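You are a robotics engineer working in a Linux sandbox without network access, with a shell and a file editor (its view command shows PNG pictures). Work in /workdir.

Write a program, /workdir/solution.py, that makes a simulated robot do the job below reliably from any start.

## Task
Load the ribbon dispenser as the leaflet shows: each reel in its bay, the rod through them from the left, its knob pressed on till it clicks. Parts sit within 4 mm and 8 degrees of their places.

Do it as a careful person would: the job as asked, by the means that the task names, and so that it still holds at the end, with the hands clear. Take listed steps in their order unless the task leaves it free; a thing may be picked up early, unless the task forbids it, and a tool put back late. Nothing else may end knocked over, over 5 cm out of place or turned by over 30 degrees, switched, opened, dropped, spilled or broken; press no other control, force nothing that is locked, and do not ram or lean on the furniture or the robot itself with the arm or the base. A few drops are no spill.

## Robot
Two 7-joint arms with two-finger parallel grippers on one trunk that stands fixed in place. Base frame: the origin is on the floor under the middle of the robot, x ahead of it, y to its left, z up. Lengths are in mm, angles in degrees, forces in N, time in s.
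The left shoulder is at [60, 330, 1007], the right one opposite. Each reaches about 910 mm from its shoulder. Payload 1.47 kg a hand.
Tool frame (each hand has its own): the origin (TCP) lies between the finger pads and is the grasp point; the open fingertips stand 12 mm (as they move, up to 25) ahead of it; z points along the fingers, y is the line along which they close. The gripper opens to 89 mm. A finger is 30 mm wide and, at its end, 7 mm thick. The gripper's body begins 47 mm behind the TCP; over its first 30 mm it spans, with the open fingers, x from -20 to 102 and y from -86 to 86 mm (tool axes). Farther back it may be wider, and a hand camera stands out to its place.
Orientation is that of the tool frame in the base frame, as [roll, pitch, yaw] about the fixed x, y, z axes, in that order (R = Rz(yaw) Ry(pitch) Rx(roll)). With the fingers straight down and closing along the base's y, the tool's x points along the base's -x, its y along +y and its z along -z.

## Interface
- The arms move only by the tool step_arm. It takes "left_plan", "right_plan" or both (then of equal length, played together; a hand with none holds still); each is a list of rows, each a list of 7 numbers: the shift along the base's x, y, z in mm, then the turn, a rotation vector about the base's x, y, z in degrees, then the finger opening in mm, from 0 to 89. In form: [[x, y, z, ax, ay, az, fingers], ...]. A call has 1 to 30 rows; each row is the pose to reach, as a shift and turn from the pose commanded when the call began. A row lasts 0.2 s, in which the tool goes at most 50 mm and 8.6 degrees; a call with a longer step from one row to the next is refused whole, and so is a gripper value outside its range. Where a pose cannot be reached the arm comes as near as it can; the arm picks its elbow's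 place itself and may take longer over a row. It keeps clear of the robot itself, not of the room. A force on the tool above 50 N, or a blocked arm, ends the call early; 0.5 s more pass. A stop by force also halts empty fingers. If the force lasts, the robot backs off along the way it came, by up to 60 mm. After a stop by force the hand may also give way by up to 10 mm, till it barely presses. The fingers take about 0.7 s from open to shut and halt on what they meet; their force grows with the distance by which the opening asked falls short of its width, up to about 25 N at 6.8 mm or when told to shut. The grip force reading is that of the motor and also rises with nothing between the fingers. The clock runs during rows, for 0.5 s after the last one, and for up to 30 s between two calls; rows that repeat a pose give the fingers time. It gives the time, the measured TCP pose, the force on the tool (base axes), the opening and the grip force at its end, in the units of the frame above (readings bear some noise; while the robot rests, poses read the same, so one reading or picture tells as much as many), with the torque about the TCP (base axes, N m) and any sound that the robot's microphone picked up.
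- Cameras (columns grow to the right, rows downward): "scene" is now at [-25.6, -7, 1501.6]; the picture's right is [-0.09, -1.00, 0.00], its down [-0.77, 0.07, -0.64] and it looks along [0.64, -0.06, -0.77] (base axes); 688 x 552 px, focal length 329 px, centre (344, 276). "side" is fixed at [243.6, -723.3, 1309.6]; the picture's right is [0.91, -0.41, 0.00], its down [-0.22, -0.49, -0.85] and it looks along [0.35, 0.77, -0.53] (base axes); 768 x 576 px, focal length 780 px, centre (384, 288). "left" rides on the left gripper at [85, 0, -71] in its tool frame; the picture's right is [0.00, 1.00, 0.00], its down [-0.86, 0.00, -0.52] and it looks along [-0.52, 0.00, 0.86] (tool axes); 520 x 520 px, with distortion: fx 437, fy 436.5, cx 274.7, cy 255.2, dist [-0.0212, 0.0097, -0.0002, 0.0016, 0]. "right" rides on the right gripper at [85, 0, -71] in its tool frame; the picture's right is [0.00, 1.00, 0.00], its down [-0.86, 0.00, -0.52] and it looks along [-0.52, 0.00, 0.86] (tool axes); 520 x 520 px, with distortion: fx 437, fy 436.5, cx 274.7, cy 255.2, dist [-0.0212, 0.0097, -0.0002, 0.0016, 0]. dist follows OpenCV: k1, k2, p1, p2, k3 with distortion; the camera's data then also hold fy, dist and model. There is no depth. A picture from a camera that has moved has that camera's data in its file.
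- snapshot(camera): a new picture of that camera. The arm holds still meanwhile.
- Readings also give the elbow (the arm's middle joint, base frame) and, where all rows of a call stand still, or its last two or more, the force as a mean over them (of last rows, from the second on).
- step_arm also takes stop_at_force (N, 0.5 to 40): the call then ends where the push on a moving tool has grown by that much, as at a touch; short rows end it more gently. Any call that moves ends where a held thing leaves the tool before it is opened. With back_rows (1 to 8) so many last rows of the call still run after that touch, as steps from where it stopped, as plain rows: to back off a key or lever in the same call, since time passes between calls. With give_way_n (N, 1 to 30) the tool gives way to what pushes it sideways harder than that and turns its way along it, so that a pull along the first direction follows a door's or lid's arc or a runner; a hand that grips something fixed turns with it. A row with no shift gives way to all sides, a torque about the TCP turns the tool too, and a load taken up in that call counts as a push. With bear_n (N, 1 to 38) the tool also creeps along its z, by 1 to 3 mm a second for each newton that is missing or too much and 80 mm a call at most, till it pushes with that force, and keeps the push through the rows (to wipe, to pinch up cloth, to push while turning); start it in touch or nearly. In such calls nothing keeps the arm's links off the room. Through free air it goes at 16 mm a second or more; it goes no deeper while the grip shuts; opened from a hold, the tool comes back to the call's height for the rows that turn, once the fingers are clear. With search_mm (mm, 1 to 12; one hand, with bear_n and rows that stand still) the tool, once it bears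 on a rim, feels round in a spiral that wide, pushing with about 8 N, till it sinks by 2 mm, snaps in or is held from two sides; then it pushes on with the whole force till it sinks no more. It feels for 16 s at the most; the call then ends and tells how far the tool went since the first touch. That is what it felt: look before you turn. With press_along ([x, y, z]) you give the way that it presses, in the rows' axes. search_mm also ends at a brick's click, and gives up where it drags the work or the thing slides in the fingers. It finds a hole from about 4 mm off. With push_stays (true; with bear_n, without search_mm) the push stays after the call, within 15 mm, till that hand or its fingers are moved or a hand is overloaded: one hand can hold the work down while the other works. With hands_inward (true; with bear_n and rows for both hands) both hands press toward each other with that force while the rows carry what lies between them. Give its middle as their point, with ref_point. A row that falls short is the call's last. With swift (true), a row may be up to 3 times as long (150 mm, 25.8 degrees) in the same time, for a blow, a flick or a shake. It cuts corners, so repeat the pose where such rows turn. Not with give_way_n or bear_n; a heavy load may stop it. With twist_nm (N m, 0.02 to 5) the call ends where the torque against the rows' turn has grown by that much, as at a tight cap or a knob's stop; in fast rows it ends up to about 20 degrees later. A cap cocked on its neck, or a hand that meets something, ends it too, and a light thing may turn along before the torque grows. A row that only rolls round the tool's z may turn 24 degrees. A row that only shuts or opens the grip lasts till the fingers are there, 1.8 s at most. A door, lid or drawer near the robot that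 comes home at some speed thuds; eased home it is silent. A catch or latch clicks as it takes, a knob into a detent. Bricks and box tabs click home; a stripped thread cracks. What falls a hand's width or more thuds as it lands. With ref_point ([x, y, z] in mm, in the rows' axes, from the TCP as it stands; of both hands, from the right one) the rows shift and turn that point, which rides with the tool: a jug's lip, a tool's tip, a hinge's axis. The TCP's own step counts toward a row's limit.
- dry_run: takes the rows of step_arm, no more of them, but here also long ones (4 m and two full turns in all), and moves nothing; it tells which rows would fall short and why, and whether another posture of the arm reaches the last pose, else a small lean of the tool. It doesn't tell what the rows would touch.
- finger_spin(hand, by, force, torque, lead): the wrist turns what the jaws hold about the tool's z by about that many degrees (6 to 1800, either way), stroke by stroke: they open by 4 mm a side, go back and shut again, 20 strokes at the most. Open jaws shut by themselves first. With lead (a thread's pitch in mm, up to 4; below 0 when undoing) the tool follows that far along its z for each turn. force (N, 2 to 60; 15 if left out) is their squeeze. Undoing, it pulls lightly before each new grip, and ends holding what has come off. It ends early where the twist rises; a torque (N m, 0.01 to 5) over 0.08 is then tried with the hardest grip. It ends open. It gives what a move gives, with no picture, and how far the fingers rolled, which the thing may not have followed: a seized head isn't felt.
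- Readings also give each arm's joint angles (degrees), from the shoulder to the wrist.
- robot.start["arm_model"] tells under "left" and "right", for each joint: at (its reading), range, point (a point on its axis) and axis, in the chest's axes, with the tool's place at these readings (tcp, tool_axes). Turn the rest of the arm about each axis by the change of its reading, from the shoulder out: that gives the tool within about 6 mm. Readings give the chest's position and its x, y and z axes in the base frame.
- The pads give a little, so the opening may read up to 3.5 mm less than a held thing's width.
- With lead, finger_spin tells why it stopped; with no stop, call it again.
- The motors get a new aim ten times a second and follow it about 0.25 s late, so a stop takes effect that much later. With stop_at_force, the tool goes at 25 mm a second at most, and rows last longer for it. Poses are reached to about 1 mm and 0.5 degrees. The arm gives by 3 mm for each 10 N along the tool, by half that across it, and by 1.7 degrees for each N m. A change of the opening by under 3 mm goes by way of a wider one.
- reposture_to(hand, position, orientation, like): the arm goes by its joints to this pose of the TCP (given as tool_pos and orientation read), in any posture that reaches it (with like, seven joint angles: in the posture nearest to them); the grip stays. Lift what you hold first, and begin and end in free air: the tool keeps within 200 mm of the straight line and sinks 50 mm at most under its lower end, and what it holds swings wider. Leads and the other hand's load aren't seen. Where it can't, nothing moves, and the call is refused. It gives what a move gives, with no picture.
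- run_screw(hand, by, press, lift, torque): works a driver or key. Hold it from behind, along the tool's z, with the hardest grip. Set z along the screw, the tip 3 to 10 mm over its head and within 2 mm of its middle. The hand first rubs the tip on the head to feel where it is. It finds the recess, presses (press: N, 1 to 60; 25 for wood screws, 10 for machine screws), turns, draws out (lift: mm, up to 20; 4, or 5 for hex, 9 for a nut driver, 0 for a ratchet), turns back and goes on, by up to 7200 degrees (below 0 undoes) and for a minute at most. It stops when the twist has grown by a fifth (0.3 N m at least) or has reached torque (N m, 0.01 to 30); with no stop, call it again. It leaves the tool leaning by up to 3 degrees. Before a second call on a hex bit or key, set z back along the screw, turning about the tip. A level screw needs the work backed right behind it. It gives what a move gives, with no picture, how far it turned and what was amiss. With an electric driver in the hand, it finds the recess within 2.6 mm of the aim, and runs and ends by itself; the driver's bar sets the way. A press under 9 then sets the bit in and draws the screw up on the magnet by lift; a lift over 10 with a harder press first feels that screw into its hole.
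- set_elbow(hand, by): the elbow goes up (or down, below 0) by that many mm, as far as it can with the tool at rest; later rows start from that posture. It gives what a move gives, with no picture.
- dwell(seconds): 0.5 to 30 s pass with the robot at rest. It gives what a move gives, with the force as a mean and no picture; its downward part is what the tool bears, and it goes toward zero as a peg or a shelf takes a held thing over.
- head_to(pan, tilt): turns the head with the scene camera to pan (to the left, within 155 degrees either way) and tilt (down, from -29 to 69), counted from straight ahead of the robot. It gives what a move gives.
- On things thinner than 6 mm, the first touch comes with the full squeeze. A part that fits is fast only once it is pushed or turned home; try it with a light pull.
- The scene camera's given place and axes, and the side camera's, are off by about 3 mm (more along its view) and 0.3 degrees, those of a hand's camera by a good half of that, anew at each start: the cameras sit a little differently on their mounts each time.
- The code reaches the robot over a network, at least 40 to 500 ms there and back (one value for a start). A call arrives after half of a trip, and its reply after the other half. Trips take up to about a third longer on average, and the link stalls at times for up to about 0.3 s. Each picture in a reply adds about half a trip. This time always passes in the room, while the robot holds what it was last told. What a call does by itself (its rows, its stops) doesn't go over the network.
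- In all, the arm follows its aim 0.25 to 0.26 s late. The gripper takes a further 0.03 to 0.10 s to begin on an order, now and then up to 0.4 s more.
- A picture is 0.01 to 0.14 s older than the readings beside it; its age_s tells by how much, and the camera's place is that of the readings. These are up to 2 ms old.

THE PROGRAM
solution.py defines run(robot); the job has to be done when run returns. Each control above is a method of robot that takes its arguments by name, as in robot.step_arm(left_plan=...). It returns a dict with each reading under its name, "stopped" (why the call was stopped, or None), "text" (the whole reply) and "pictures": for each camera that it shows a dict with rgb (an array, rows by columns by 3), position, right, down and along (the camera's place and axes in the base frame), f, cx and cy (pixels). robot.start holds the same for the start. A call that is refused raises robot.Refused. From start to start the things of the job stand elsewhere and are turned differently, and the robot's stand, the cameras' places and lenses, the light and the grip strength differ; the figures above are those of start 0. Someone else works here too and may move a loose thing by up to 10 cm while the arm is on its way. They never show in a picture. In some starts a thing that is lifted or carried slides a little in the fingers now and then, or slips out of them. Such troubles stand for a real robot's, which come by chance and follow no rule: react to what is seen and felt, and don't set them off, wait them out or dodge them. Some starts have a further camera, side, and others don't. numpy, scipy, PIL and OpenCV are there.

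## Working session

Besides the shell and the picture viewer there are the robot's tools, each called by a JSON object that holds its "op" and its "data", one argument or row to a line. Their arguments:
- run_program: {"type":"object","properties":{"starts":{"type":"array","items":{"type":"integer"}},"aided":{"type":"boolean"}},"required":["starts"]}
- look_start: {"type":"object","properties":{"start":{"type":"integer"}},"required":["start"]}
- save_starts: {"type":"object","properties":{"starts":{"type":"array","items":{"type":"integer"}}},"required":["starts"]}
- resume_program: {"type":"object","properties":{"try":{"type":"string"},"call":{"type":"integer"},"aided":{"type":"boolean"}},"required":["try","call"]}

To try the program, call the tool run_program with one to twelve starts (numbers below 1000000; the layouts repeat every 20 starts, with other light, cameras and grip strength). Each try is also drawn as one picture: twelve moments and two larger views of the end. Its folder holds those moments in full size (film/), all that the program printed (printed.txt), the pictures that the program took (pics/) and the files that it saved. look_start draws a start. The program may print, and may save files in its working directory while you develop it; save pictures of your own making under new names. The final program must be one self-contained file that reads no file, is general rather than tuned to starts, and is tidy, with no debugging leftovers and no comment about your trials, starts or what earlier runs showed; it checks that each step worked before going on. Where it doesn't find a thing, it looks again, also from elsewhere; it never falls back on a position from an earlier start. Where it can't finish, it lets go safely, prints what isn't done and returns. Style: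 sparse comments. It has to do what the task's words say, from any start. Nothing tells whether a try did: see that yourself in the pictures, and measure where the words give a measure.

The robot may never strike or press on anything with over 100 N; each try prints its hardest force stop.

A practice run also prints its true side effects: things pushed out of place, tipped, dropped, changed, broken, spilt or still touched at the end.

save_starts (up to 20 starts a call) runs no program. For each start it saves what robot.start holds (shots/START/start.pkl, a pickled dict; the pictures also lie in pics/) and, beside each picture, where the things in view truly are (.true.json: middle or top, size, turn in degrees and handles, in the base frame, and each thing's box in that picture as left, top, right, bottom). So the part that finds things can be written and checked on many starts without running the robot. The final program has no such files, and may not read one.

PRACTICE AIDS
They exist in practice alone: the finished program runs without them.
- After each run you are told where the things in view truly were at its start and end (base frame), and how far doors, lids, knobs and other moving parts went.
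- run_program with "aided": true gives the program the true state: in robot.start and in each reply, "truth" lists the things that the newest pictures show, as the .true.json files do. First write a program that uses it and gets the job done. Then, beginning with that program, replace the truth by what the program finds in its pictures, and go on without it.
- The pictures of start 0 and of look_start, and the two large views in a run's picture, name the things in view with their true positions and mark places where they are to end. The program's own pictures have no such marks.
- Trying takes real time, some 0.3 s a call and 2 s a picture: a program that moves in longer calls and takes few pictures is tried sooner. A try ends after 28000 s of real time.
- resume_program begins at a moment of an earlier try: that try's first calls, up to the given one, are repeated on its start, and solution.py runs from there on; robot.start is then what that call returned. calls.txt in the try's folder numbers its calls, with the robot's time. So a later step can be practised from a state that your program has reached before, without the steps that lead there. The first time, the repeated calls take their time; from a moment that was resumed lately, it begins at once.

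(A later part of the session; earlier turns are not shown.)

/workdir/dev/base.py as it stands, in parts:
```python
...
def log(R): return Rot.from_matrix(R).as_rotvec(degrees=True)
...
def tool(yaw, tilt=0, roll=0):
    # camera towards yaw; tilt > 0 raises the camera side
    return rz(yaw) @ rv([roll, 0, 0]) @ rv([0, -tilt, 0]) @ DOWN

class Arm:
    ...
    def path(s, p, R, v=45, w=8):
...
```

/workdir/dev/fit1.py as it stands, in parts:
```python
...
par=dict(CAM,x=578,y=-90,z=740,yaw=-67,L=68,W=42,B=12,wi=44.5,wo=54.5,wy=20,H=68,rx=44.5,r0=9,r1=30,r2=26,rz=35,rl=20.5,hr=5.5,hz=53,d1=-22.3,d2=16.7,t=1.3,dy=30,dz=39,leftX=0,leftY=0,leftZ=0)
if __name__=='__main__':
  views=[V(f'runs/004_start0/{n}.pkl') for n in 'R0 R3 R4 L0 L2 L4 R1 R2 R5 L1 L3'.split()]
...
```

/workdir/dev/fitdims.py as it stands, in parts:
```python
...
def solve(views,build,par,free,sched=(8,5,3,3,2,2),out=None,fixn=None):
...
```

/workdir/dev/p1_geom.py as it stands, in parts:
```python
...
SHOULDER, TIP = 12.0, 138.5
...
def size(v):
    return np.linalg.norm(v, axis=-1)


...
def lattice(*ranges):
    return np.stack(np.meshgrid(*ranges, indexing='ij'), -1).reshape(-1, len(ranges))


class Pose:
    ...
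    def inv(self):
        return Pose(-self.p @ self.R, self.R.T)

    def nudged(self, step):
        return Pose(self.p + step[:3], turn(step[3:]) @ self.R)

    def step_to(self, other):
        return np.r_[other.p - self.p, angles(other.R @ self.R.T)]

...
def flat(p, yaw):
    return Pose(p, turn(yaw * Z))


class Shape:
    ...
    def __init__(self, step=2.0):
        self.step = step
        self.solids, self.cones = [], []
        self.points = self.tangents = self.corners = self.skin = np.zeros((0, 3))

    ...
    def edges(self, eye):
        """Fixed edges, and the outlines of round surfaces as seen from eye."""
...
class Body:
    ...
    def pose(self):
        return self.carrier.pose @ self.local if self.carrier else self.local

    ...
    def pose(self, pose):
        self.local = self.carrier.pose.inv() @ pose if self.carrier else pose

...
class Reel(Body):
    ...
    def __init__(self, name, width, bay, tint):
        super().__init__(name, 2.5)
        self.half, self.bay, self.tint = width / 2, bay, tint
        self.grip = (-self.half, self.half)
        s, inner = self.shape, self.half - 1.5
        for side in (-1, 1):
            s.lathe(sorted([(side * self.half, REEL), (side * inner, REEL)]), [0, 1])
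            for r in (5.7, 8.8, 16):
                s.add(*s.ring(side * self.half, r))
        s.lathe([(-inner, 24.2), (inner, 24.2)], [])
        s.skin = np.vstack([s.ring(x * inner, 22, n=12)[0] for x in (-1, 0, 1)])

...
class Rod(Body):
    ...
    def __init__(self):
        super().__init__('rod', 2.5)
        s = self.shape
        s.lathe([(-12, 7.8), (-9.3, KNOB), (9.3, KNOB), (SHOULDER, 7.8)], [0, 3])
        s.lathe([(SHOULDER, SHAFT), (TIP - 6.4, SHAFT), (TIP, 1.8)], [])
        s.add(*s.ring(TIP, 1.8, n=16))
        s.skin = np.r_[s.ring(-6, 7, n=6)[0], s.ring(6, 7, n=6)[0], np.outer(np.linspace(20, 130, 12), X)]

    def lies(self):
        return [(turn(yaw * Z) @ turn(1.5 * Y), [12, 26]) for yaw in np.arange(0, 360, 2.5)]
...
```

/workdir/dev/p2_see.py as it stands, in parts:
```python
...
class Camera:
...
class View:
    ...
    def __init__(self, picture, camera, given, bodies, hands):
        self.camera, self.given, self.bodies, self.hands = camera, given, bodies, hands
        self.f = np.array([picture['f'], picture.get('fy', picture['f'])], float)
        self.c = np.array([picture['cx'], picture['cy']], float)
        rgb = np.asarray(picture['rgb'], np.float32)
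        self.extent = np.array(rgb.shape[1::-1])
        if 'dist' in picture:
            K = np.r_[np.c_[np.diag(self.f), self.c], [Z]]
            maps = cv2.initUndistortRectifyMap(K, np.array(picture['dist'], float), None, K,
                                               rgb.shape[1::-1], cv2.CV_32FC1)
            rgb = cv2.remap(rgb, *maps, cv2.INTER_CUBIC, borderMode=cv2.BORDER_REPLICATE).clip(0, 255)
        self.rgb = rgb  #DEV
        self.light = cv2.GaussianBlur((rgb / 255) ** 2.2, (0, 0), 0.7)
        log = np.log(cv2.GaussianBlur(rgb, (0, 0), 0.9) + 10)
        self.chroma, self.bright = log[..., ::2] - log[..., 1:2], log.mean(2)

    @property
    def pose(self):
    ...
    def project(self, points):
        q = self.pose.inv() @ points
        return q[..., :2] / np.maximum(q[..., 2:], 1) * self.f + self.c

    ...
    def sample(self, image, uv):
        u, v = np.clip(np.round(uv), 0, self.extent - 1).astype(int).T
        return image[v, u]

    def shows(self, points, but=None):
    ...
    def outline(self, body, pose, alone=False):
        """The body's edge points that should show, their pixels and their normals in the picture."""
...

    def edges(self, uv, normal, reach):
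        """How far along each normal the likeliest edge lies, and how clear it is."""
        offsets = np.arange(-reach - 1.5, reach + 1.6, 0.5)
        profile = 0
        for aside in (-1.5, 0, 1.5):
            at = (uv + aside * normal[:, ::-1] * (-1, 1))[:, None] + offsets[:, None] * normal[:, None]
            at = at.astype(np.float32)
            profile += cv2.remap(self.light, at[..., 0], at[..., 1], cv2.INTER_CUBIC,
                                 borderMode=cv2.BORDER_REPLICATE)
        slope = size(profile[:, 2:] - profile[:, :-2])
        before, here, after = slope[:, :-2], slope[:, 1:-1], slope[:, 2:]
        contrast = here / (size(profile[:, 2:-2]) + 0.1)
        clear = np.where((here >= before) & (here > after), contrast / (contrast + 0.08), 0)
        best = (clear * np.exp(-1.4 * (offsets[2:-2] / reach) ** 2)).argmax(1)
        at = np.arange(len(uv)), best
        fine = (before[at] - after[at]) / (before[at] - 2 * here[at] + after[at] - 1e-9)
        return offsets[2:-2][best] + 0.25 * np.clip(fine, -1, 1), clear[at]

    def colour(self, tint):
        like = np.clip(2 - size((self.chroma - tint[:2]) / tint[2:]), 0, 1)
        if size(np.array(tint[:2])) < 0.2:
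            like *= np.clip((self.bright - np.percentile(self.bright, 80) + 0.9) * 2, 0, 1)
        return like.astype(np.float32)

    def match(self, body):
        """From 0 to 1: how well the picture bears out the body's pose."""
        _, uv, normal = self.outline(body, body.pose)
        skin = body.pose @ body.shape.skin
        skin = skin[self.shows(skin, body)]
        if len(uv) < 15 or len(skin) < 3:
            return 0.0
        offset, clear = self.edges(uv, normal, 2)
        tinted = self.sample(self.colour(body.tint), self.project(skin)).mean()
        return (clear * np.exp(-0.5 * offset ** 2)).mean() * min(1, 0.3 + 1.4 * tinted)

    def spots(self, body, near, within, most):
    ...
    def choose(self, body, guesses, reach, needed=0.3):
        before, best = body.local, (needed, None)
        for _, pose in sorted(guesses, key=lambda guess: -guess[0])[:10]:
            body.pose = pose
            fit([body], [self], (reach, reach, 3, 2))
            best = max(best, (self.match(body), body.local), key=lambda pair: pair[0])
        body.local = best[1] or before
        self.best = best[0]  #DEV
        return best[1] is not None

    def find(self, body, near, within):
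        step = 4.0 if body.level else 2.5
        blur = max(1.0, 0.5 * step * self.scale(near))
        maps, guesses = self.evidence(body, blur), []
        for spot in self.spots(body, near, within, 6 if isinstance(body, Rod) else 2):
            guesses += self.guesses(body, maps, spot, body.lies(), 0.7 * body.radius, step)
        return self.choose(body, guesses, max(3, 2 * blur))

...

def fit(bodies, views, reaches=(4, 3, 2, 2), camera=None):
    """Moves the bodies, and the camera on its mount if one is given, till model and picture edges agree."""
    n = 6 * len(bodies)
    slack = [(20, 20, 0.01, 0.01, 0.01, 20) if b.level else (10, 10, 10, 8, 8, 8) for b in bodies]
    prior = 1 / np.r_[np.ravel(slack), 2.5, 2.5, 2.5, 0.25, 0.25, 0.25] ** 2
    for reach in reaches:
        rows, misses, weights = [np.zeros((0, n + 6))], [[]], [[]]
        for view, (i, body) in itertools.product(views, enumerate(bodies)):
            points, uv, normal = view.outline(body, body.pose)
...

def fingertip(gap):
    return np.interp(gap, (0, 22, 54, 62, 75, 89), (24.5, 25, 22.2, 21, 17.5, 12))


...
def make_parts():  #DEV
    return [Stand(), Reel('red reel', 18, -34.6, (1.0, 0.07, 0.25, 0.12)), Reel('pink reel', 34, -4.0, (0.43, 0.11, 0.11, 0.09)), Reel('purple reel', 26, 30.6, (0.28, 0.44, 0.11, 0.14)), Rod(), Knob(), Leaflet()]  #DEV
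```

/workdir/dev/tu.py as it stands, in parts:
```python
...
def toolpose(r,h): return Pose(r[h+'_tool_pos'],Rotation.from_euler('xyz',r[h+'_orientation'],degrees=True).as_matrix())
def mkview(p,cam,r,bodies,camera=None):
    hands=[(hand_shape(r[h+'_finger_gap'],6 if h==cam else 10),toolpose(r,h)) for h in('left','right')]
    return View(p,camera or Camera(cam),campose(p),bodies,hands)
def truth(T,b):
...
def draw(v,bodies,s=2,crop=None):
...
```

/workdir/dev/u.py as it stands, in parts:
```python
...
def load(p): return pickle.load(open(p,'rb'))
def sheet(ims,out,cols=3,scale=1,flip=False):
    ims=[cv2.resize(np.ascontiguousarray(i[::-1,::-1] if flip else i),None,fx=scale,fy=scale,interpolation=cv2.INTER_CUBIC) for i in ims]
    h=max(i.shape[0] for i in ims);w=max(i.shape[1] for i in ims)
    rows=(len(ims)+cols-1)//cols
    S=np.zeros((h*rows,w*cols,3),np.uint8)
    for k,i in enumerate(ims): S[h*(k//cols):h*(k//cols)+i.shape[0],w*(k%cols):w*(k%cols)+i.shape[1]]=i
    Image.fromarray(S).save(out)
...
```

```bash
cd /workdir; python - <<'E'
import re
s=open('dev/p1_geom.py').read()
s=s.replace("self.points = self.tangents = self.corners = self.skin = np.zeros((0, 3))","self.points = self.tangents = self.corners = self.skin = self.moat = np.zeros((0, 3))")
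s=s.replace("""np.outer(np.linspace(20, 130, 12), X)]
""","""np.outer(np.linspace(20, 130, 12), X)]
        s.moat = np.r_[lattice(np.linspace(25, 125, 6), [-9, 9], [0]), lattice([-6, 6], [-16, 16], [0])]
""")
open('dev/p1_geom.py','w').write(s)
s=open('dev/p2_see.py').read()
s=s.replace("""        skin = body.pose @ body.shape.skin
        skin = skin[self.shows(skin, body)]
        if len(uv) < 15 or len(skin) < 3:
            return 0.0
        offset, clear = self.edges(uv, normal, 2)
        tinted = self.sample(self.colour(body.tint), self.project(skin)).mean()
        return (clear * np.exp(-0.5 * offset ** 2)).mean() * min(1, 0.3 + 1.4 * tinted)
""","""        skin, moat = (self.sample(self.colour(body.tint), self.project(points[self.shows(points, body)]))
                      for points in (body.pose @ body.shape.skin, body.pose @ body.shape.moat))
        if len(uv) < 15:
            return 0.0
        offset, clear = self.edges(uv, normal, 2)
        tinted = min(1, 0.3 + 1.4 * (skin.sum() + 0.5) / (len(skin) + 1))
        return (clear * np.exp(-0.5 * offset ** 2)).mean() * tinted * (1 - 0.5 * moat.sum() / (len(moat) + 1))
""")
s=s.replace("""    def colour(self, tint):
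        like = np.clip(2 - size((self.chroma - tint[:2]) / tint[2:]), 0, 1)
        if size(np.array(tint[:2])) < 0.2:
            like *= np.clip((self.bright - np.percentile(self.bright, 80) + 0.9) * 2, 0, 1)
        return like.astype(np.float32)
""","""    def colour(self, tint):
        \"\"\"How like a tint each pixel is: log red/green, log blue/green, and the spread of both.\"\"\"
        if tint not in self.colours:
            like = np.clip(2 - size((self.chroma - tint[:2]) / tint[2:]), 0, 1)
            if size(tint[:2]) < 0.2:
                like *= np.clip((self.bright - np.percentile(self.bright, 80) + 0.9) * 2, 0, 1)
            self.colours[tint] = like.astype(np.float32)
        return self.colours[tint]
""")
s=s.replace("log[..., ::2] - log[..., 1:2], log.mean(2)\n","log[..., ::2] - log[..., 1:2], log.mean(2)\n        self.colours = {}\n")
open('dev/p2_see.py','w').write(s)
E
cat > dev/t4.py <<'E'
from tu import *
B=make_parts(); B[6].pose=flat([697,-145,740],-90); C={h:Camera(h) for h in('left','right')}
def V(run,n):
    d=load(f'runs/{run}_start0/{n}.pkl'); v=mkview(d['pic'],d['cam'],d['read'],B,C[d['cam']]); v.T=d['truth']; v.name=n
    v.given.p-={'left':np.array([.3,-1.1,.6]),'right':np.array([-.35,.62,-.62])}[d['cam']]; v.tool=toolpose(d['read'],d['cam']); return v
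S=B[0]
if __name__=='__main__':
  ims=[]
  for h,names in(('right','R0 R3 R4 R1 R2 R5'),('left','L0 L2 L4 L1 L3')):
    vs=[V('004',n) for n in names.split()]
    for v in vs:
        v.find(S,np.array([570,-80,765.]),100); a=S.pose; m=v.match(S); S.pose=a@flat([0,0,0],180); fit([S],[v]); print(v.name,a.p,round(a.yaw,2),round(m,3),'flip',round(v.match(S),3)); S.pose=a
    for sub in(vs[:2],vs[:3],vs[2:],vs):
        C[h].error=Pose(); fit([S],sub,(10,8,6,4,3,2,2),C[h]); print(h,len(sub),Pose().step_to(C[h].error),S.pose.p,round(S.pose.yaw,2),[round(v.match(S),2) for v in vs])
    ims.append(draw(vs[0],[S],2,600))
  pickle.dump({h:C[h].error for h in C},open('dev/cal0.pkl','wb'))
  for names,bs in(('cr0 cr1 cr2 cr3 cr4',B[1:4]),('kn0 kn1 kn2 kn3 kn4',B[4:6])):
    for n in names.split():
        v=V('004',n); o=[]
        for b in bs:
            t=truth(v.T,b)
            if t: ok=v.find(b,t.p+[20,20,0],100); o.append(f'{b.name} {v.best:.2f} {b.pose.p} {b.pose.axis}' if ok else 'NONE')
        print(n,v.camera.name,' | '.join(o))
        if n[-1] in '02': ims.append(draw(v,bs,2,600))
  sheet(ims,'v/a.png',3)
E
python dev/t4.py
```

```text
R0 [579.45 -92.2  740.  ] -67.1 0.469 flip 0.408
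R3 [576.58 -88.52 740.  ] -67.16 0.502 flip 0.423
R4 [576.48 -88.77 740.  ] -67.12 0.55 flip 0.47
R1 [577.39 -92.54 740.  ] -67.24 0.413 flip 0.362
R2 [576.42 -90.63 740.  ] -67.27 0.442 flip 0.376
R5 [578.51 -87.39 740.  ] -67.05 0.498 flip 0.428
right 2 [ 1.09  1.87 -1.22 -0.05 -0.   -0.03] [578.35 -90.07 740.  ] -67.1 [np.float64(0.57), np.float64(0.6), np.float64(0.56), np.float64(0.53), np.float64(0.48), np.float64(0.54)]
right 3 [ 1.22  1.62 -1.   -0.11 -0.03 -0.  ] [578.33 -90.11 740.  ] -67.16 [np.float64(0.57), np.float64(0.6), np.float64(0.57), np.float64(0.52), np.float64(0.47), np.float64(0.54)]
right 4 [ 1.12  1.1  -1.19 -0.18  0.    0.12] [578.32 -89.84 739.99] -67.28 [np.float64(0.51), np.float64(0.6), np.float64(0.56), np.float64(0.55), np.float64(0.51), np.float64(0.55)]
right 6 [ 0.8   1.64 -1.25 -0.08  0.07 -0.09] [578.35 -89.97 739.99] -67.03 [np.float64(0.56), np.float64(0.6), np.float64(0.55), np.float64(0.55), np.float64(0.5), np.float64(0.55)]
L0 [577.91 -90.91 740.  ] -67.11 0.46 flip 0.384
L2 [578.77 -91.13 740.  ] -67.24 0.441 flip 0.369
L4 [579.53 -89.24 740.  ] -66.97 0.437 flip 0.383
L1 [578.   -91.12 740.  ] -67.14 0.462 flip 0.41
L3 [579.64 -90.68 740.  ] -67.15 0.406 flip 0.33
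left 2 [ 1.   -0.4  -3.06 -0.01  0.01 -0.02] [578.6  -89.93 740.  ] -67.09 [np.float64(0.59), np.float64(0.54), np.float64(0.55), np.float64(0.56), np.float64(0.51)]
left 3 [ 0.85 -0.34 -3.24  0.01  0.02 -0.01] [578.49 -89.99 740.  ] -67.07 [np.float64(0.59), np.float64(0.54), np.float64(0.57), np.float64(0.57), np.float64(0.5)]
left 3 [ 1.05 -0.31 -3.43  0.03 -0.03 -0.06] [578.51 -90.06 740.  ] -66.99 [np.float64(0.58), np.float64(0.53), np.float64(0.57), np.float64(0.57), np.float64(0.51)]
left 5 [ 0.91 -0.07 -3.36  0.08  0.01 -0.04] [578.52 -90.01 740.  ] -67.03 [np.float64(0.59), np.float64(0.53), np.float64(0.57), np.float64(0.57), np.float64(0.51)]
cr0 right red reel 0.61 [ 588.18 -284.82  774.6 ] [0.83 0.55 0.  ] | pink reel 0.48 [ 530.93 -327.46  768.78] [ 0.84  0.54 -0.01] | purple reel 0.59 [ 637.95 -253.87  771.7 ] [0.83 0.56 0.  ]
cr1 right red reel 0.68 [ 587.68 -284.47  777.69] [0.83 0.56 0.  ] | pink reel 0.51 [ 530.31 -324.23  774.38] [ 0.82  0.57 -0.03] | purple reel 0.59 [ 636.18 -252.47  773.02] [ 0.83  0.56 -0.  ]
cr2 right red reel 0.62 [ 588.15 -284.19  777.93] [0.83 0.56 0.  ] | pink reel 0.59 [ 530.78 -323.22  777.75] [ 0.83  0.56 -0.01] | purple reel 0.59 [ 634.23 -252.66  772.16] [ 0.83  0.57 -0.  ]
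cr3 right red reel 0.62 [ 588.66 -286.07  779.67] [0.83 0.56 0.01] | pink reel 0.55 [ 528.61 -321.82  772.97] [ 0.83  0.56 -0.  ] | purple reel 0.58 [ 634.77 -250.42  773.89] [0.82 0.57 0.01]
cr4 right red reel 0.66 [ 587.39 -284.72  777.43] [ 0.82  0.57 -0.  ] | pink reel 0.67 [ 529.98 -323.84  778.52] [0.83 0.56 0.01] | purple reel 0.66 [ 634.71 -252.43  777.35] [0.83 0.56 0.  ]
kn0 left rod 0.58 [562.37 200.78 763.74] [-0.25 -0.96 -0.08] | knob 0.65 [591.89  77.7  764.49] [ 0.21  0.98 -0.01]
kn1 left rod 0.77 [562.72 194.93 766.77] [-0.22 -0.98 -0.  ] | knob 0.56 [592.25  77.28 763.52] [ 0.22  0.98 -0.02]
kn2 left rod 0.46 [555.15 167.5  763.47] [-0.22 -0.98 -0.01] | knob 0.67 [591.95  77.82 764.6 ] [0.22 0.98 0.01]
kn3 left rod 0.41 [552.74 160.96 759.71] [-0.21 -0.98  0.04] | knob 0.63 [591.9   77.49 763.99] [ 0.22  0.98 -0.01]
kn4 left rod 0.73 [563.02 195.31 766.18] [-0.22 -0.97  0.  ] | knob 0.64 [591.91  77.33 763.98] [0.23 0.97 0.  ]
```

View /workdir/v/a.png

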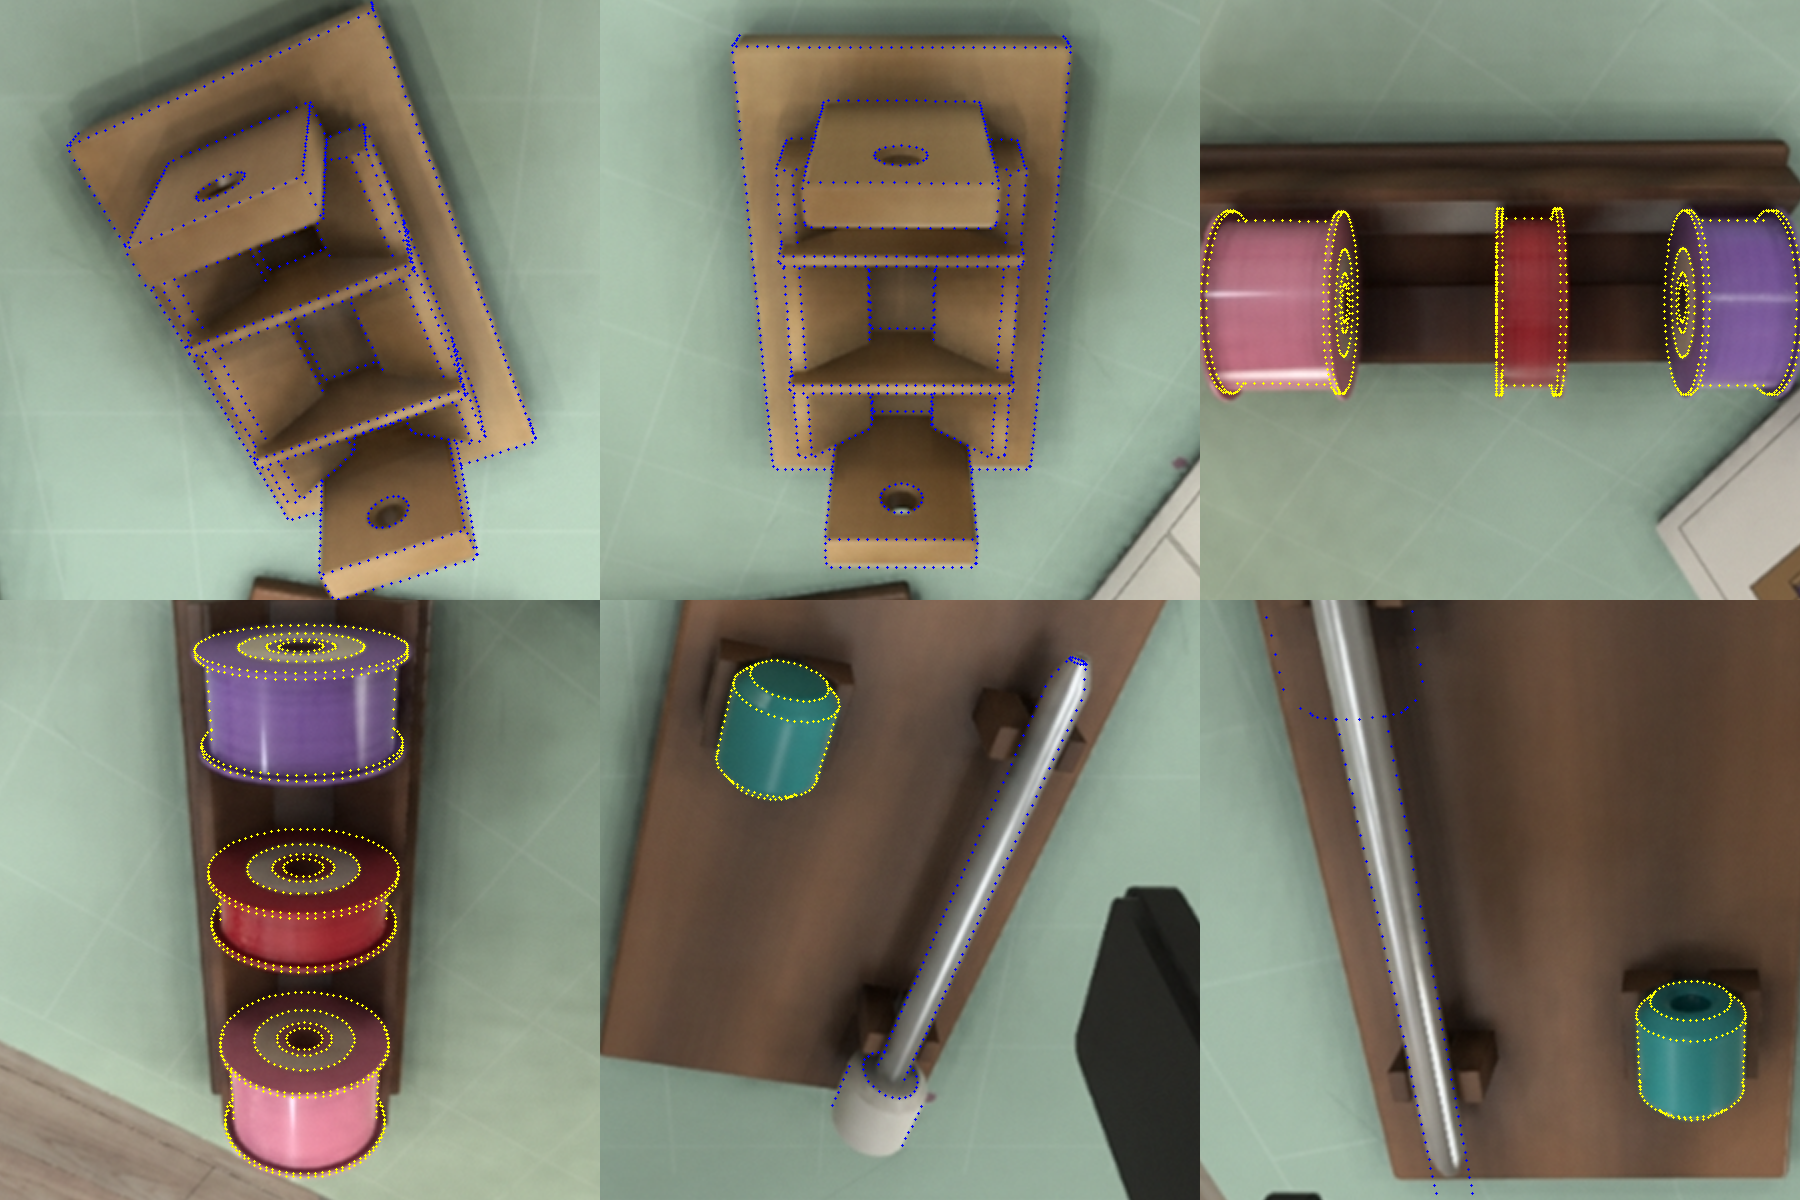

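```bash
cd /workdir; python - <<'E'
s=open('dev/p1_geom.py').read()
s=s.replace("(SHOULDER, 7.8)], [0, 3])","(SHOULDER, 7.8)], [0, 1, 2, 3])")
open('dev/p1_geom.py','w').write(s)
s=open('dev/p2_see.py').read()
a=s.index("    def edges(self, uv"); b=s.index("    def colour(")
s=s[:a]+'''    def edges(self, uv, normal, reach):
        """How far along each normal the four clearest edges lie, and how clear they are."""
        offsets = np.arange(-reach - 1.5, reach + 1.6, 0.5)
        profile = 0
        for aside in (-1.5, 0, 1.5):
            at = (uv + aside * normal[:, ::-1] * (-1, 1))[:, None] + offsets[:, None] * normal[:, None]
            at = at.astype(np.float32)
            profile += cv2.remap(self.light, at[..., 0], at[..., 1], cv2.INTER_CUBIC,
                                 borderMode=cv2.BORDER_REPLICATE)
        slope = size(profile[:, 2:] - profile[:, :-2])
        before, here, after = slope[:, :-2], slope[:, 1:-1], slope[:, 2:]
        contrast = here / (size(profile[:, 2:-2]) + 0.1)
        clear = np.where((here >= before) & (here > after), contrast / (contrast + 0.08), 0)
        exact = offsets[2:-2] + 0.25 * np.clip((before - after) / (before - 2 * here + after - 1e-9), -1, 1)
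        best = np.argsort(-clear, 1)[:, :4]
        return np.take_along_axis(exact, best, 1), np.take_along_axis(clear, best, 1)

'''+s[b:]
s=s.replace("return (clear * np.exp(-0.5 * offset ** 2)).mean() * tinted * (1 - 0.5 * moat.sum() / (len(moat) + 1))",
"apart = 1 - 0.5 * moat.sum() / (len(moat) + 1)\n        return (clear * np.exp(-0.5 * offset ** 2)).max(1).mean() * tinted * apart")
a=s.index("def fit("); b=s.index("def fingertip")
s=s[:a]+'''def best_step(J, offsets, clear, prior, moved, reach):
    """Of many starting points, the step that lays the most model edges on picture edges."""
    n, k = J.shape
    outer = (J[:, :, None] * J[:, None]).reshape(n, -1)
    scatter = np.linalg.cholesky(np.linalg.inv(J.T @ J * k / n / (reach / 2) ** 2 + 4 * np.diag(prior)))
    steps = np.random.default_rng(0).normal(size=(60 if reach > 2 else 1, k)) @ scatter.T
    steps[0] = 0
    for width in np.geomspace(max(0.8, reach / 3), 0.7, 7):
        miss = (offsets - (steps @ J.T)[..., None]).astype(np.float32)
        like = clear * np.exp(-0.5 * (miss / np.float32(width)) ** 2)
        pick = like.argmax(2)[..., None]
        miss, weight = (np.take_along_axis(a, pick, 2)[..., 0] for a in (miss, like))
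        stiffness = (weight @ outer).reshape(-1, k, k) + np.diag(prior)
        steps += np.linalg.solve(stiffness, ((weight * miss) @ J - prior * (moved + steps))[..., None])[..., 0]
    return steps[(weight.sum(1) - (moved + steps) ** 2 @ prior).argmax()]


def fit(bodies, views, reaches=(5, 3, 2), camera=None):
    """Moves the bodies, and the camera on its mount if one is given, till model and picture edges agree."""
    n = 6 * len(bodies)
    slack = [(20, 20, 0.001, 0.001, 0.001, 20) if b.level else (10, 10, 10, 8, 8, 8) for b in bodies]
    prior = 1 / np.r_[np.ravel(slack), [2.5] * 3 + [0.2] * 3 if camera else []] ** 2
    for reach in reaches:
        found = []
        for view, (i, body) in itertools.product(views, enumerate(bodies)):
            points, uv, normal = view.outline(body, body.pose)
            if len(uv):
                q, lean = view.pose.inv() @ points, normal * view.f
                pull = np.c_[lean, -(lean * q[:, :2]).sum(1) / q[:, 2]] / q[:, 2:]
                outer = pull @ view.pose.R.T
                J = np.zeros((len(uv), len(prior)))
                J[:, 6 * i:6 * i + 6] = np.c_[outer, np.radians(np.cross(points - body.pose.p, outer))]
                if view.camera is camera:
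                    J[:, n:] = -np.c_[pull, np.radians(np.cross(q, pull))]
                found.append((J, *view.edges(uv, normal, reach)))
        if not found:
            return
        moved = np.r_[np.zeros(n), Pose().step_to(camera.error) if camera else []]
        step = best_step(*map(np.vstack, zip(*found)), prior, moved, reach)
        for body, pose in [(b, b.pose.nudged(step[6 * i:6 * i + 6])) for i, b in enumerate(bodies)]:
            body.pose = pose
        if camera:
            camera.error = camera.error @ Pose().nudged(step[n:])


'''+s[b:]
s=s.replace("[:10]:","[:6]:").replace("(reach, reach, 3, 2))","(reach + 3, 4, 2))")
open('dev/p2_see.py','w').write(s)
E
sed -i 's/(10,8,6,4,3,2,2)/(10,6,4,2,2)/; s/\[round(v.match(S),2) for v in vs\]/np.array([v.match(S) for v in vs])/' dev/t4.py; time python dev/t4.py
```

```text
R0 [579.63 -92.68 740.  ] -67.11 0.46 flip 0.397
R3 [576.59 -88.57 740.  ] -67.16 0.5 flip 0.424
R4 [576.47 -88.78 740.  ] -67.11 0.55 flip 0.47
R1 [577.17 -92.36 740.  ] -67.4 0.413 flip 0.363
R2 [576.44 -90.69 740.  ] -67.31 0.44 flip 0.375
R5 [578.55 -87.39 740.  ] -67.03 0.5 flip 0.429
right 2 [ 1.13  1.78 -1.17 -0.07 -0.01 -0.03] [578.35 -90.07 740.  ] -67.12 [0.57 0.6  0.56 0.53 0.48 0.55]
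right 3 [ 1.28  1.62 -0.97 -0.11 -0.05  0.01] [578.33 -90.1  740.  ] -67.19 [0.57 0.6  0.57 0.52 0.47 0.54]
right 4 [ 1.17  1.18 -1.2  -0.16 -0.01  0.12] [578.32 -89.85 740.  ] -67.29 [0.51 0.6  0.56 0.55 0.52 0.55]
right 6 [ 0.84  1.63 -1.23 -0.09  0.06 -0.09] [578.34 -89.97 740.  ] -67.05 [0.56 0.6  0.56 0.55 0.5  0.55]
L0 [578.06 -90.8  740.  ] -67.39 0.455 flip 0.377
L2 [578.74 -91.14 740.  ] -67.26 0.441 flip 0.369
L4 [579.55 -89.22 740.  ] -66.95 0.437 flip 0.382
L1 [577.95 -91.25 740.  ] -66.98 0.46 flip 0.41
L3 [579.58 -90.54 740.  ] -67.25 0.406 flip 0.338
left 2 [ 1.09 -0.6  -3.06 -0.06 -0.01 -0.02] [578.58 -89.9  740.  ] -67.09 [0.59 0.53 0.55 0.56 0.51]
left 3 [ 0.91 -0.46 -3.24 -0.02  0.   -0.01] [578.49 -89.98 740.  ] -67.07 [0.59 0.53 0.57 0.57 0.5 ]
left 3 [ 1.03 -0.36 -3.44  0.02 -0.02 -0.05] [578.51 -90.06 740.  ] -67.01 [0.58 0.53 0.57 0.57 0.51]
left 5 [ 0.95 -0.13 -3.38  0.06 -0.   -0.05] [578.51 -90.01 740.  ] -67.03 [0.59 0.53 0.57 0.57 0.51]
cr0 right red reel 0.62 [ 587.99 -284.52  776.09] [0.83 0.56 0.  ] | pink reel 0.56 [ 531.52 -326.08  772.2 ] [0.83 0.56 0.  ] | purple reel 0.59 [ 637.96 -253.88  771.58] [ 0.83  0.56 -0.  ]
cr1 right red reel 0.68 [ 587.66 -284.45  777.87] [0.83 0.56 0.  ] | pink reel 0.60 [ 530.47 -323.28  777.89] [ 0.83  0.56 -0.  ] | purple reel 0.62 [ 634.66 -252.31  778.3 ] [0.83 0.56 0.  ]
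cr2 right red reel 0.62 [ 588.14 -284.18  777.93] [0.83 0.56 0.  ] | pink reel 0.60 [ 530.97 -323.05  778.13] [ 0.83  0.56 -0.01] | purple reel 0.69 [ 635.34 -252.04  778.49] [ 0.83  0.56 -0.01]
cr3 right red reel 0.61 [ 590.11 -288.35  782.23] [0.83 0.56 0.01] | pink reel 0.56 [ 528.61 -321.75  772.89] [0.83 0.56 0.  ] | purple reel 0.58 [ 634.76 -250.35  773.76] [0.83 0.56 0.  ]
cr4 right red reel 0.66 [ 587.17 -284.84  777.91] [0.83 0.56 0.  ] | pink reel 0.67 [ 529.98 -323.84  778.53] [0.83 0.56 0.01] | purple reel 0.66 [ 634.64 -252.49  777.43] [ 0.83  0.56 -0.  ]
kn0 left rod 0.55 [562.64 195.23 766.31] [-0.22 -0.98 -0.  ] | knob 0.65 [591.89  77.68 764.49] [ 0.21  0.98 -0.01]
kn1 left rod 0.72 [562.86 194.99 766.55] [-0.22 -0.98  0.  ] | knob 0.56 [592.3   77.27 763.47] [ 0.22  0.98 -0.02]
kn2 left rod 0.41 [556.22 167.97 766.02] [-0.25 -0.96 -0.09] | knob 0.67 [591.97  77.87 764.66] [0.22 0.97 0.01]
kn3 left rod 0.37 [553.34 160.48 761.92] [-0.22 -0.98  0.  ] | knob 0.64 [591.93  77.53 764.13] [ 0.22  0.98 -0.02]
kn4 left rod 0.69 [562.93 195.42 766.43] [-0.22 -0.97  0.  ] | knob 0.64 [591.92  77.31 763.96] [0.23 0.97 0.  ]
real	1m2.389s
user	1m18.584s
sys	0m0.887s
```

```bash
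cd /workdir; cat > dev/t5.py <<'E'
from t4 import *
for h,e in load('dev/cal0.pkl').items(): C[h].error=e
ims=[]
for n in('cr0','cr3'):
    v=V('004',n)
    for b,p in zip(B[1:4],([588,-284.2,777.6],[530.8,-323.2,777.6],[635.2,-252.2,777.6])):
        b.pose=flat(p,34); m=v.match(b); fit([b],[v],(2,2)); print(n,b.name,round(m,3),b.pose.p,round(v.match(b),3)); 
        if b is not B[1]: ims.append(draw(v,[b],5,620))
        fit([b],[v],(6,4,2)); print('   ',b.pose.p,round(v.match(b),3))
for k in range(3):
    for b in B[:4]: b.local=None
    b=B[1+k]
    for n in('hover','low'):
        v=V('006',f'{n}{k}'); b.pose=v.tool@Pose([0,0,16]); S.pose=flat([570,-80,740],-90)
        fit([b],[v],(16,8,4,2)); fit([S],[v],(10,5,2)); g=v.tool.inv()@b.pose
        print(n,k,g.p,np.degrees(g.axis),round(v.match(b),2),'stand',S.pose.p,round(S.pose.yaw,2),round(v.match(S),2))
        if n=='hover' and k<2: ims.append(draw(v,[b,S],2,620))
sheet(ims,'v/a.png',3)
E
python dev/t5.py
```

```text
cr0 red reel 0.576 [ 587.93 -284.44  776.24] 0.624
    [ 587.92 -284.42  776.26] 0.623
cr0 pink reel 0.531 [ 530.42 -322.66  777.86] 0.573
    [ 531.51 -326.04  772.22] 0.566
cr0 purple reel 0.548 [ 634.48 -251.49  778.38] 0.584
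    [ 637.98 -253.89  771.56] 0.591
cr3 red reel 0.49 [ 589.35 -287.32  784.38] 0.603
    [ 589.36 -287.33  784.46] 0.602
cr3 pink reel 0.461 [ 531.21 -324.03  778.26] 0.531
    [ 528.65 -321.78  772.93] 0.556
cr3 purple reel 0.53 [ 635.09 -251.85  776.17] 0.581
    [ 634.77 -250.41  773.83] 0.581
hover 0 [ 0.07 -0.39 14.13] [57.29 -0.35 -0.05] 0.63 stand [571.02 -81.26 740.  ] -90.07 0.49
low 0 [-4.95  0.48 16.92] [57.01  1.47  5.54] 0.16 stand [567.39 -76.95 740.  ] -89.26 0.41
hover 1 [ 0.57 -0.29 13.98] [57.3  -0.06  0.14] 0.64 stand [567.15 -77.25 740.  ] -89.27 0.35
low 1 [ 0.33 -0.07 11.29] [57.01 -0.24 -5.66] 0.59 stand [567.27 -77.96 740.  ] -89.22 0.29
hover 2 [ 0.53  0.03 14.13] [57.3  -0.27 -0.08] 0.62 stand [570.69 -76.95 740.  ] -88.31 0.12
low 2 [ 1.32  1.04 12.  ] [56.37 -4.95  8.98] 0.21 stand [569.47 -82.35 740.  ] -88.54 0.04
```

View /workdir/v/a.png

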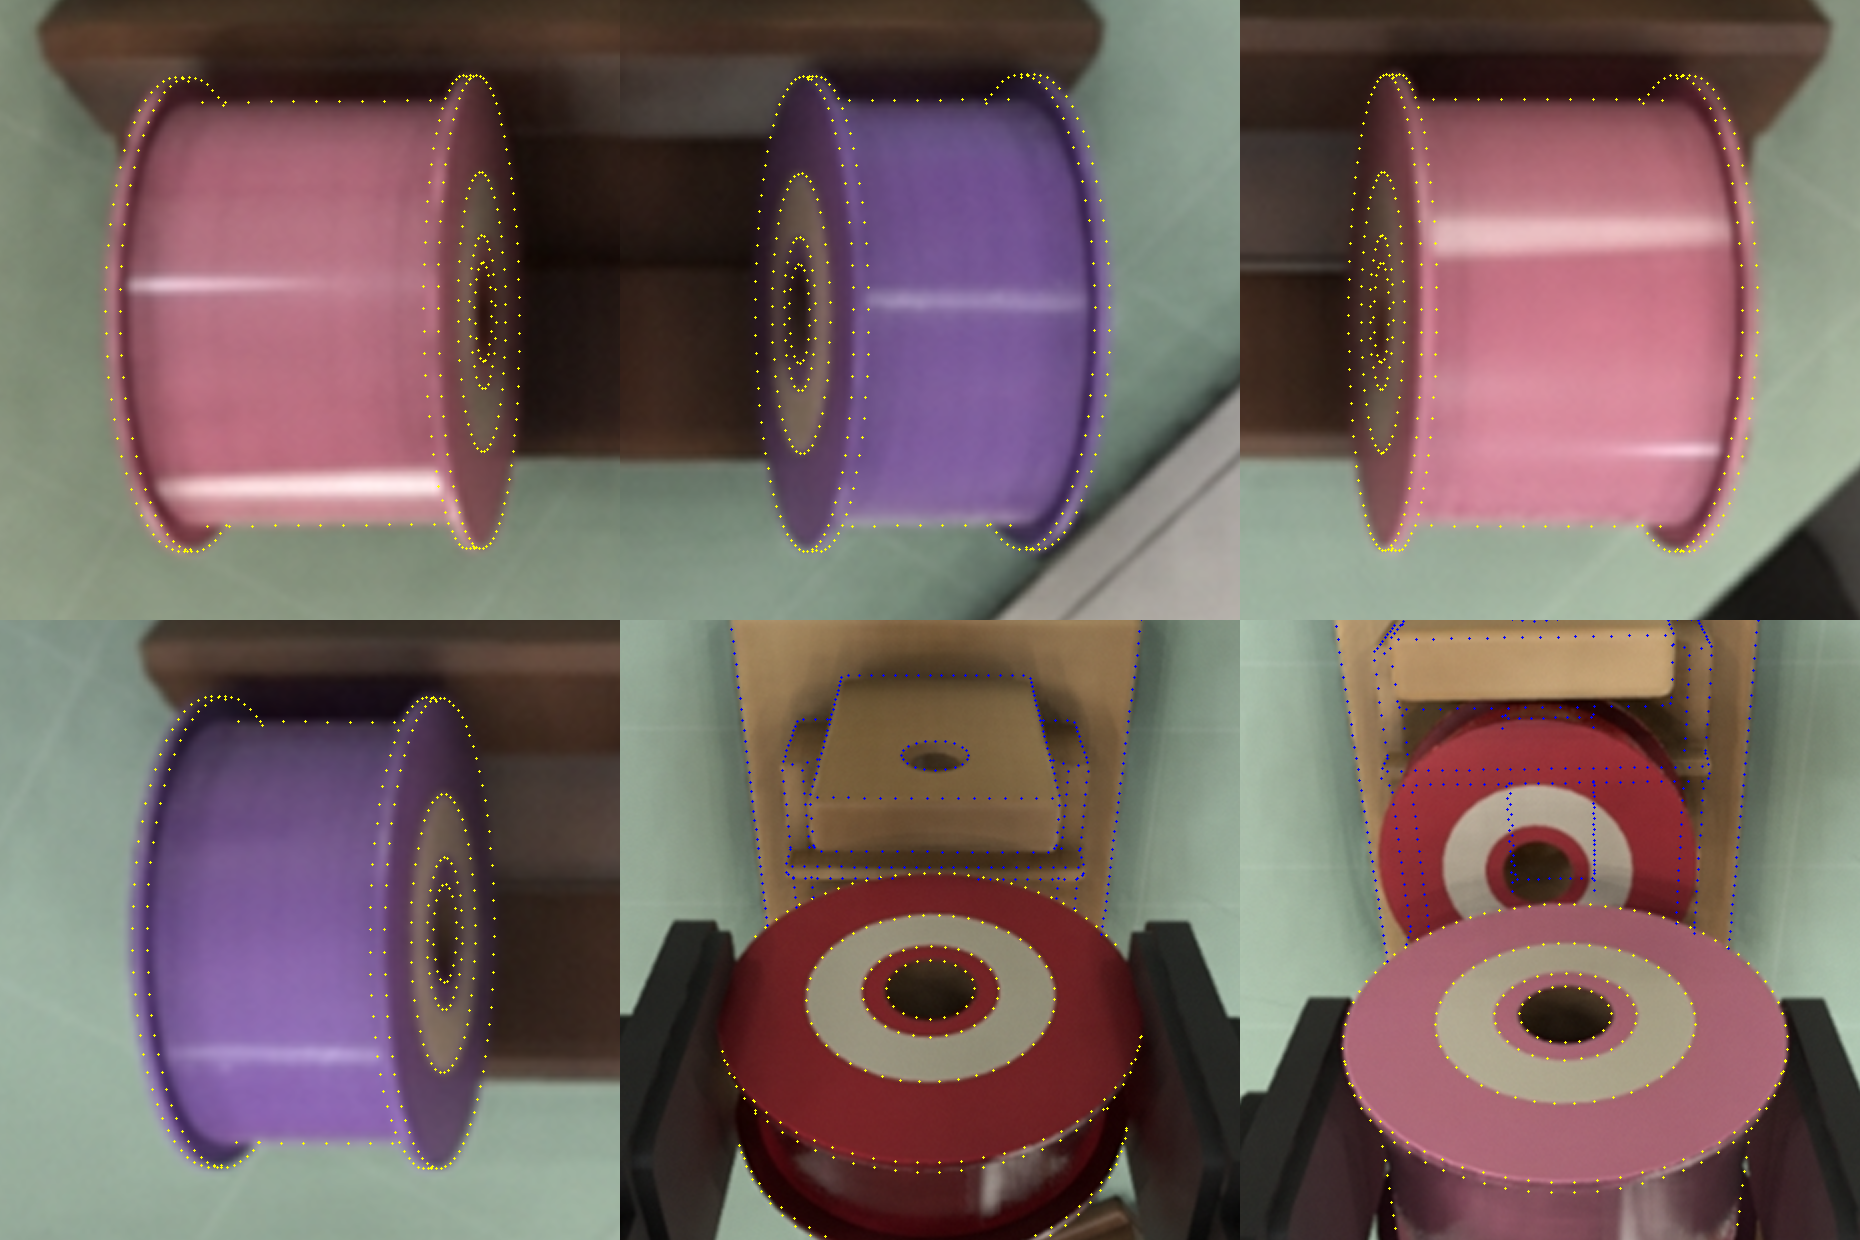

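```bash
cd /workdir; sed -i 's/(inner, 24.2)\], \[\])/(inner, 24.2)], [0, 1])/' dev/p1_geom.py; python dev/t5.py | head -12; python -c "
import sys; sys.path.insert(0,'dev')
from u import *
d=load('runs/007_start6/scene0.pkl'); sheet([d['pic']['rgb']],'v/a.png',1,1.6); print(d['read']['text'][:1500])
"; cat runs/007_start6/calls.txt | head -20; ls runs/007_start6 runs/007_start6/pics
```

```text
cr0 red reel 0.521 [ 587.72 -284.13  776.87] 0.557
    [ 587.72 -284.13  776.86] 0.559
cr0 pink reel 0.547 [ 530.51 -322.96  777.37] 0.585
    [ 530.51 -322.97  777.37] 0.586
cr0 purple reel 0.565 [ 634.71 -251.66  777.99] 0.6
    [ 634.68 -251.64  778.01] 0.603
cr3 red reel 0.473 [ 589.39 -287.31  784.36] 0.575
    [ 590.87 -289.49  783.87] 0.582
cr3 pink reel 0.481 [ 531.05 -323.89  777.9 ] 0.554
    [ 531.06 -323.9   777.92] 0.557
cr3 purple reel 0.542 [ 635.16 -252.15  776.66] 0.6
    [ 635.16 -252.14  776.64] 0.594
time_s: 9.9
left_tool_pos: [350.2, 450.3, 1049.9]
left_orientation: [179.8, -0.1, -30.0]
left_ft_force: [-0.2, 0.6, -0.6]
left_mean force: [-0.35, 0.25, -0.01]
left_moment: [0.0, 0.0, 0.0]
left_finger_gap: 88.9
left_gripper_force: 0.0
left_joint angles: [-21.6, -32.3, -0.8, 132.8, -0.3, 79.7, -52.2]
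left_elbow: [-44.7, 289.6, 1281.4]
right_tool_pos: [349.9, -450.2, 1050.1]
right_orientation: [180.0, 0.2, 30.0]
right_ft_force: [-0.7, -0.3, 0.0]
right_mean force: [0.19, -0.12, -0.32]
right_moment: [0.0, -0.02, 0.01]
right_finger_gap: 88.8
right_gripper_force: 0.0
right_joint angles: [-21.6, -32.4, -0.6, 132.8, -0.5, 79.7, -52.0]
right_elbow: [-47.7, -290.0, 1284.9]
chest position: [-0.1, -0.1, 1006.8]
chest axes: [[1.0, 0.0, 0.0], [0.0, 1.0, 0.0], [0.0, 0.0, 1.0]]
head pan, tilt: [-0.1, 51.9]
1 2.8 s reposture_to
2 7.3 s reposture_to
3 8.7 s head_to
4 9.9 s dwell
5 10.2 s snapshot
6 15.4 s step_arm
7 17.1 s step_arm
8 18.0 s step_arm
9 19.0 s step_arm
10 19.9 s step_arm
11 20.8 s step_arm
12 23.3 s step_arm
13 24.5 s dwell
14 24.7 s snapshot
15 27.2 s step_arm
16 32.3 s step_arm
17 35.0 s step_arm
18 36.6 s step_arm
19 37.5 s step_arm
20 38.4 s step_arm
runs/007_start6:
calls.txt
film
film.png
log.txt
pics
printed.txt
scene0.pkl
solution.py
st_held.pkl
st_placed.pkl

runs/007_start6/pics:
000_left.json
000_left.png
000_right.json
000_right.png
000_scene.json
000_scene.png
000_side.json
000_side.png
006_scene.json
006_scene.png
017_right.json
017_right.png
035_right.json
035_right.png
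```

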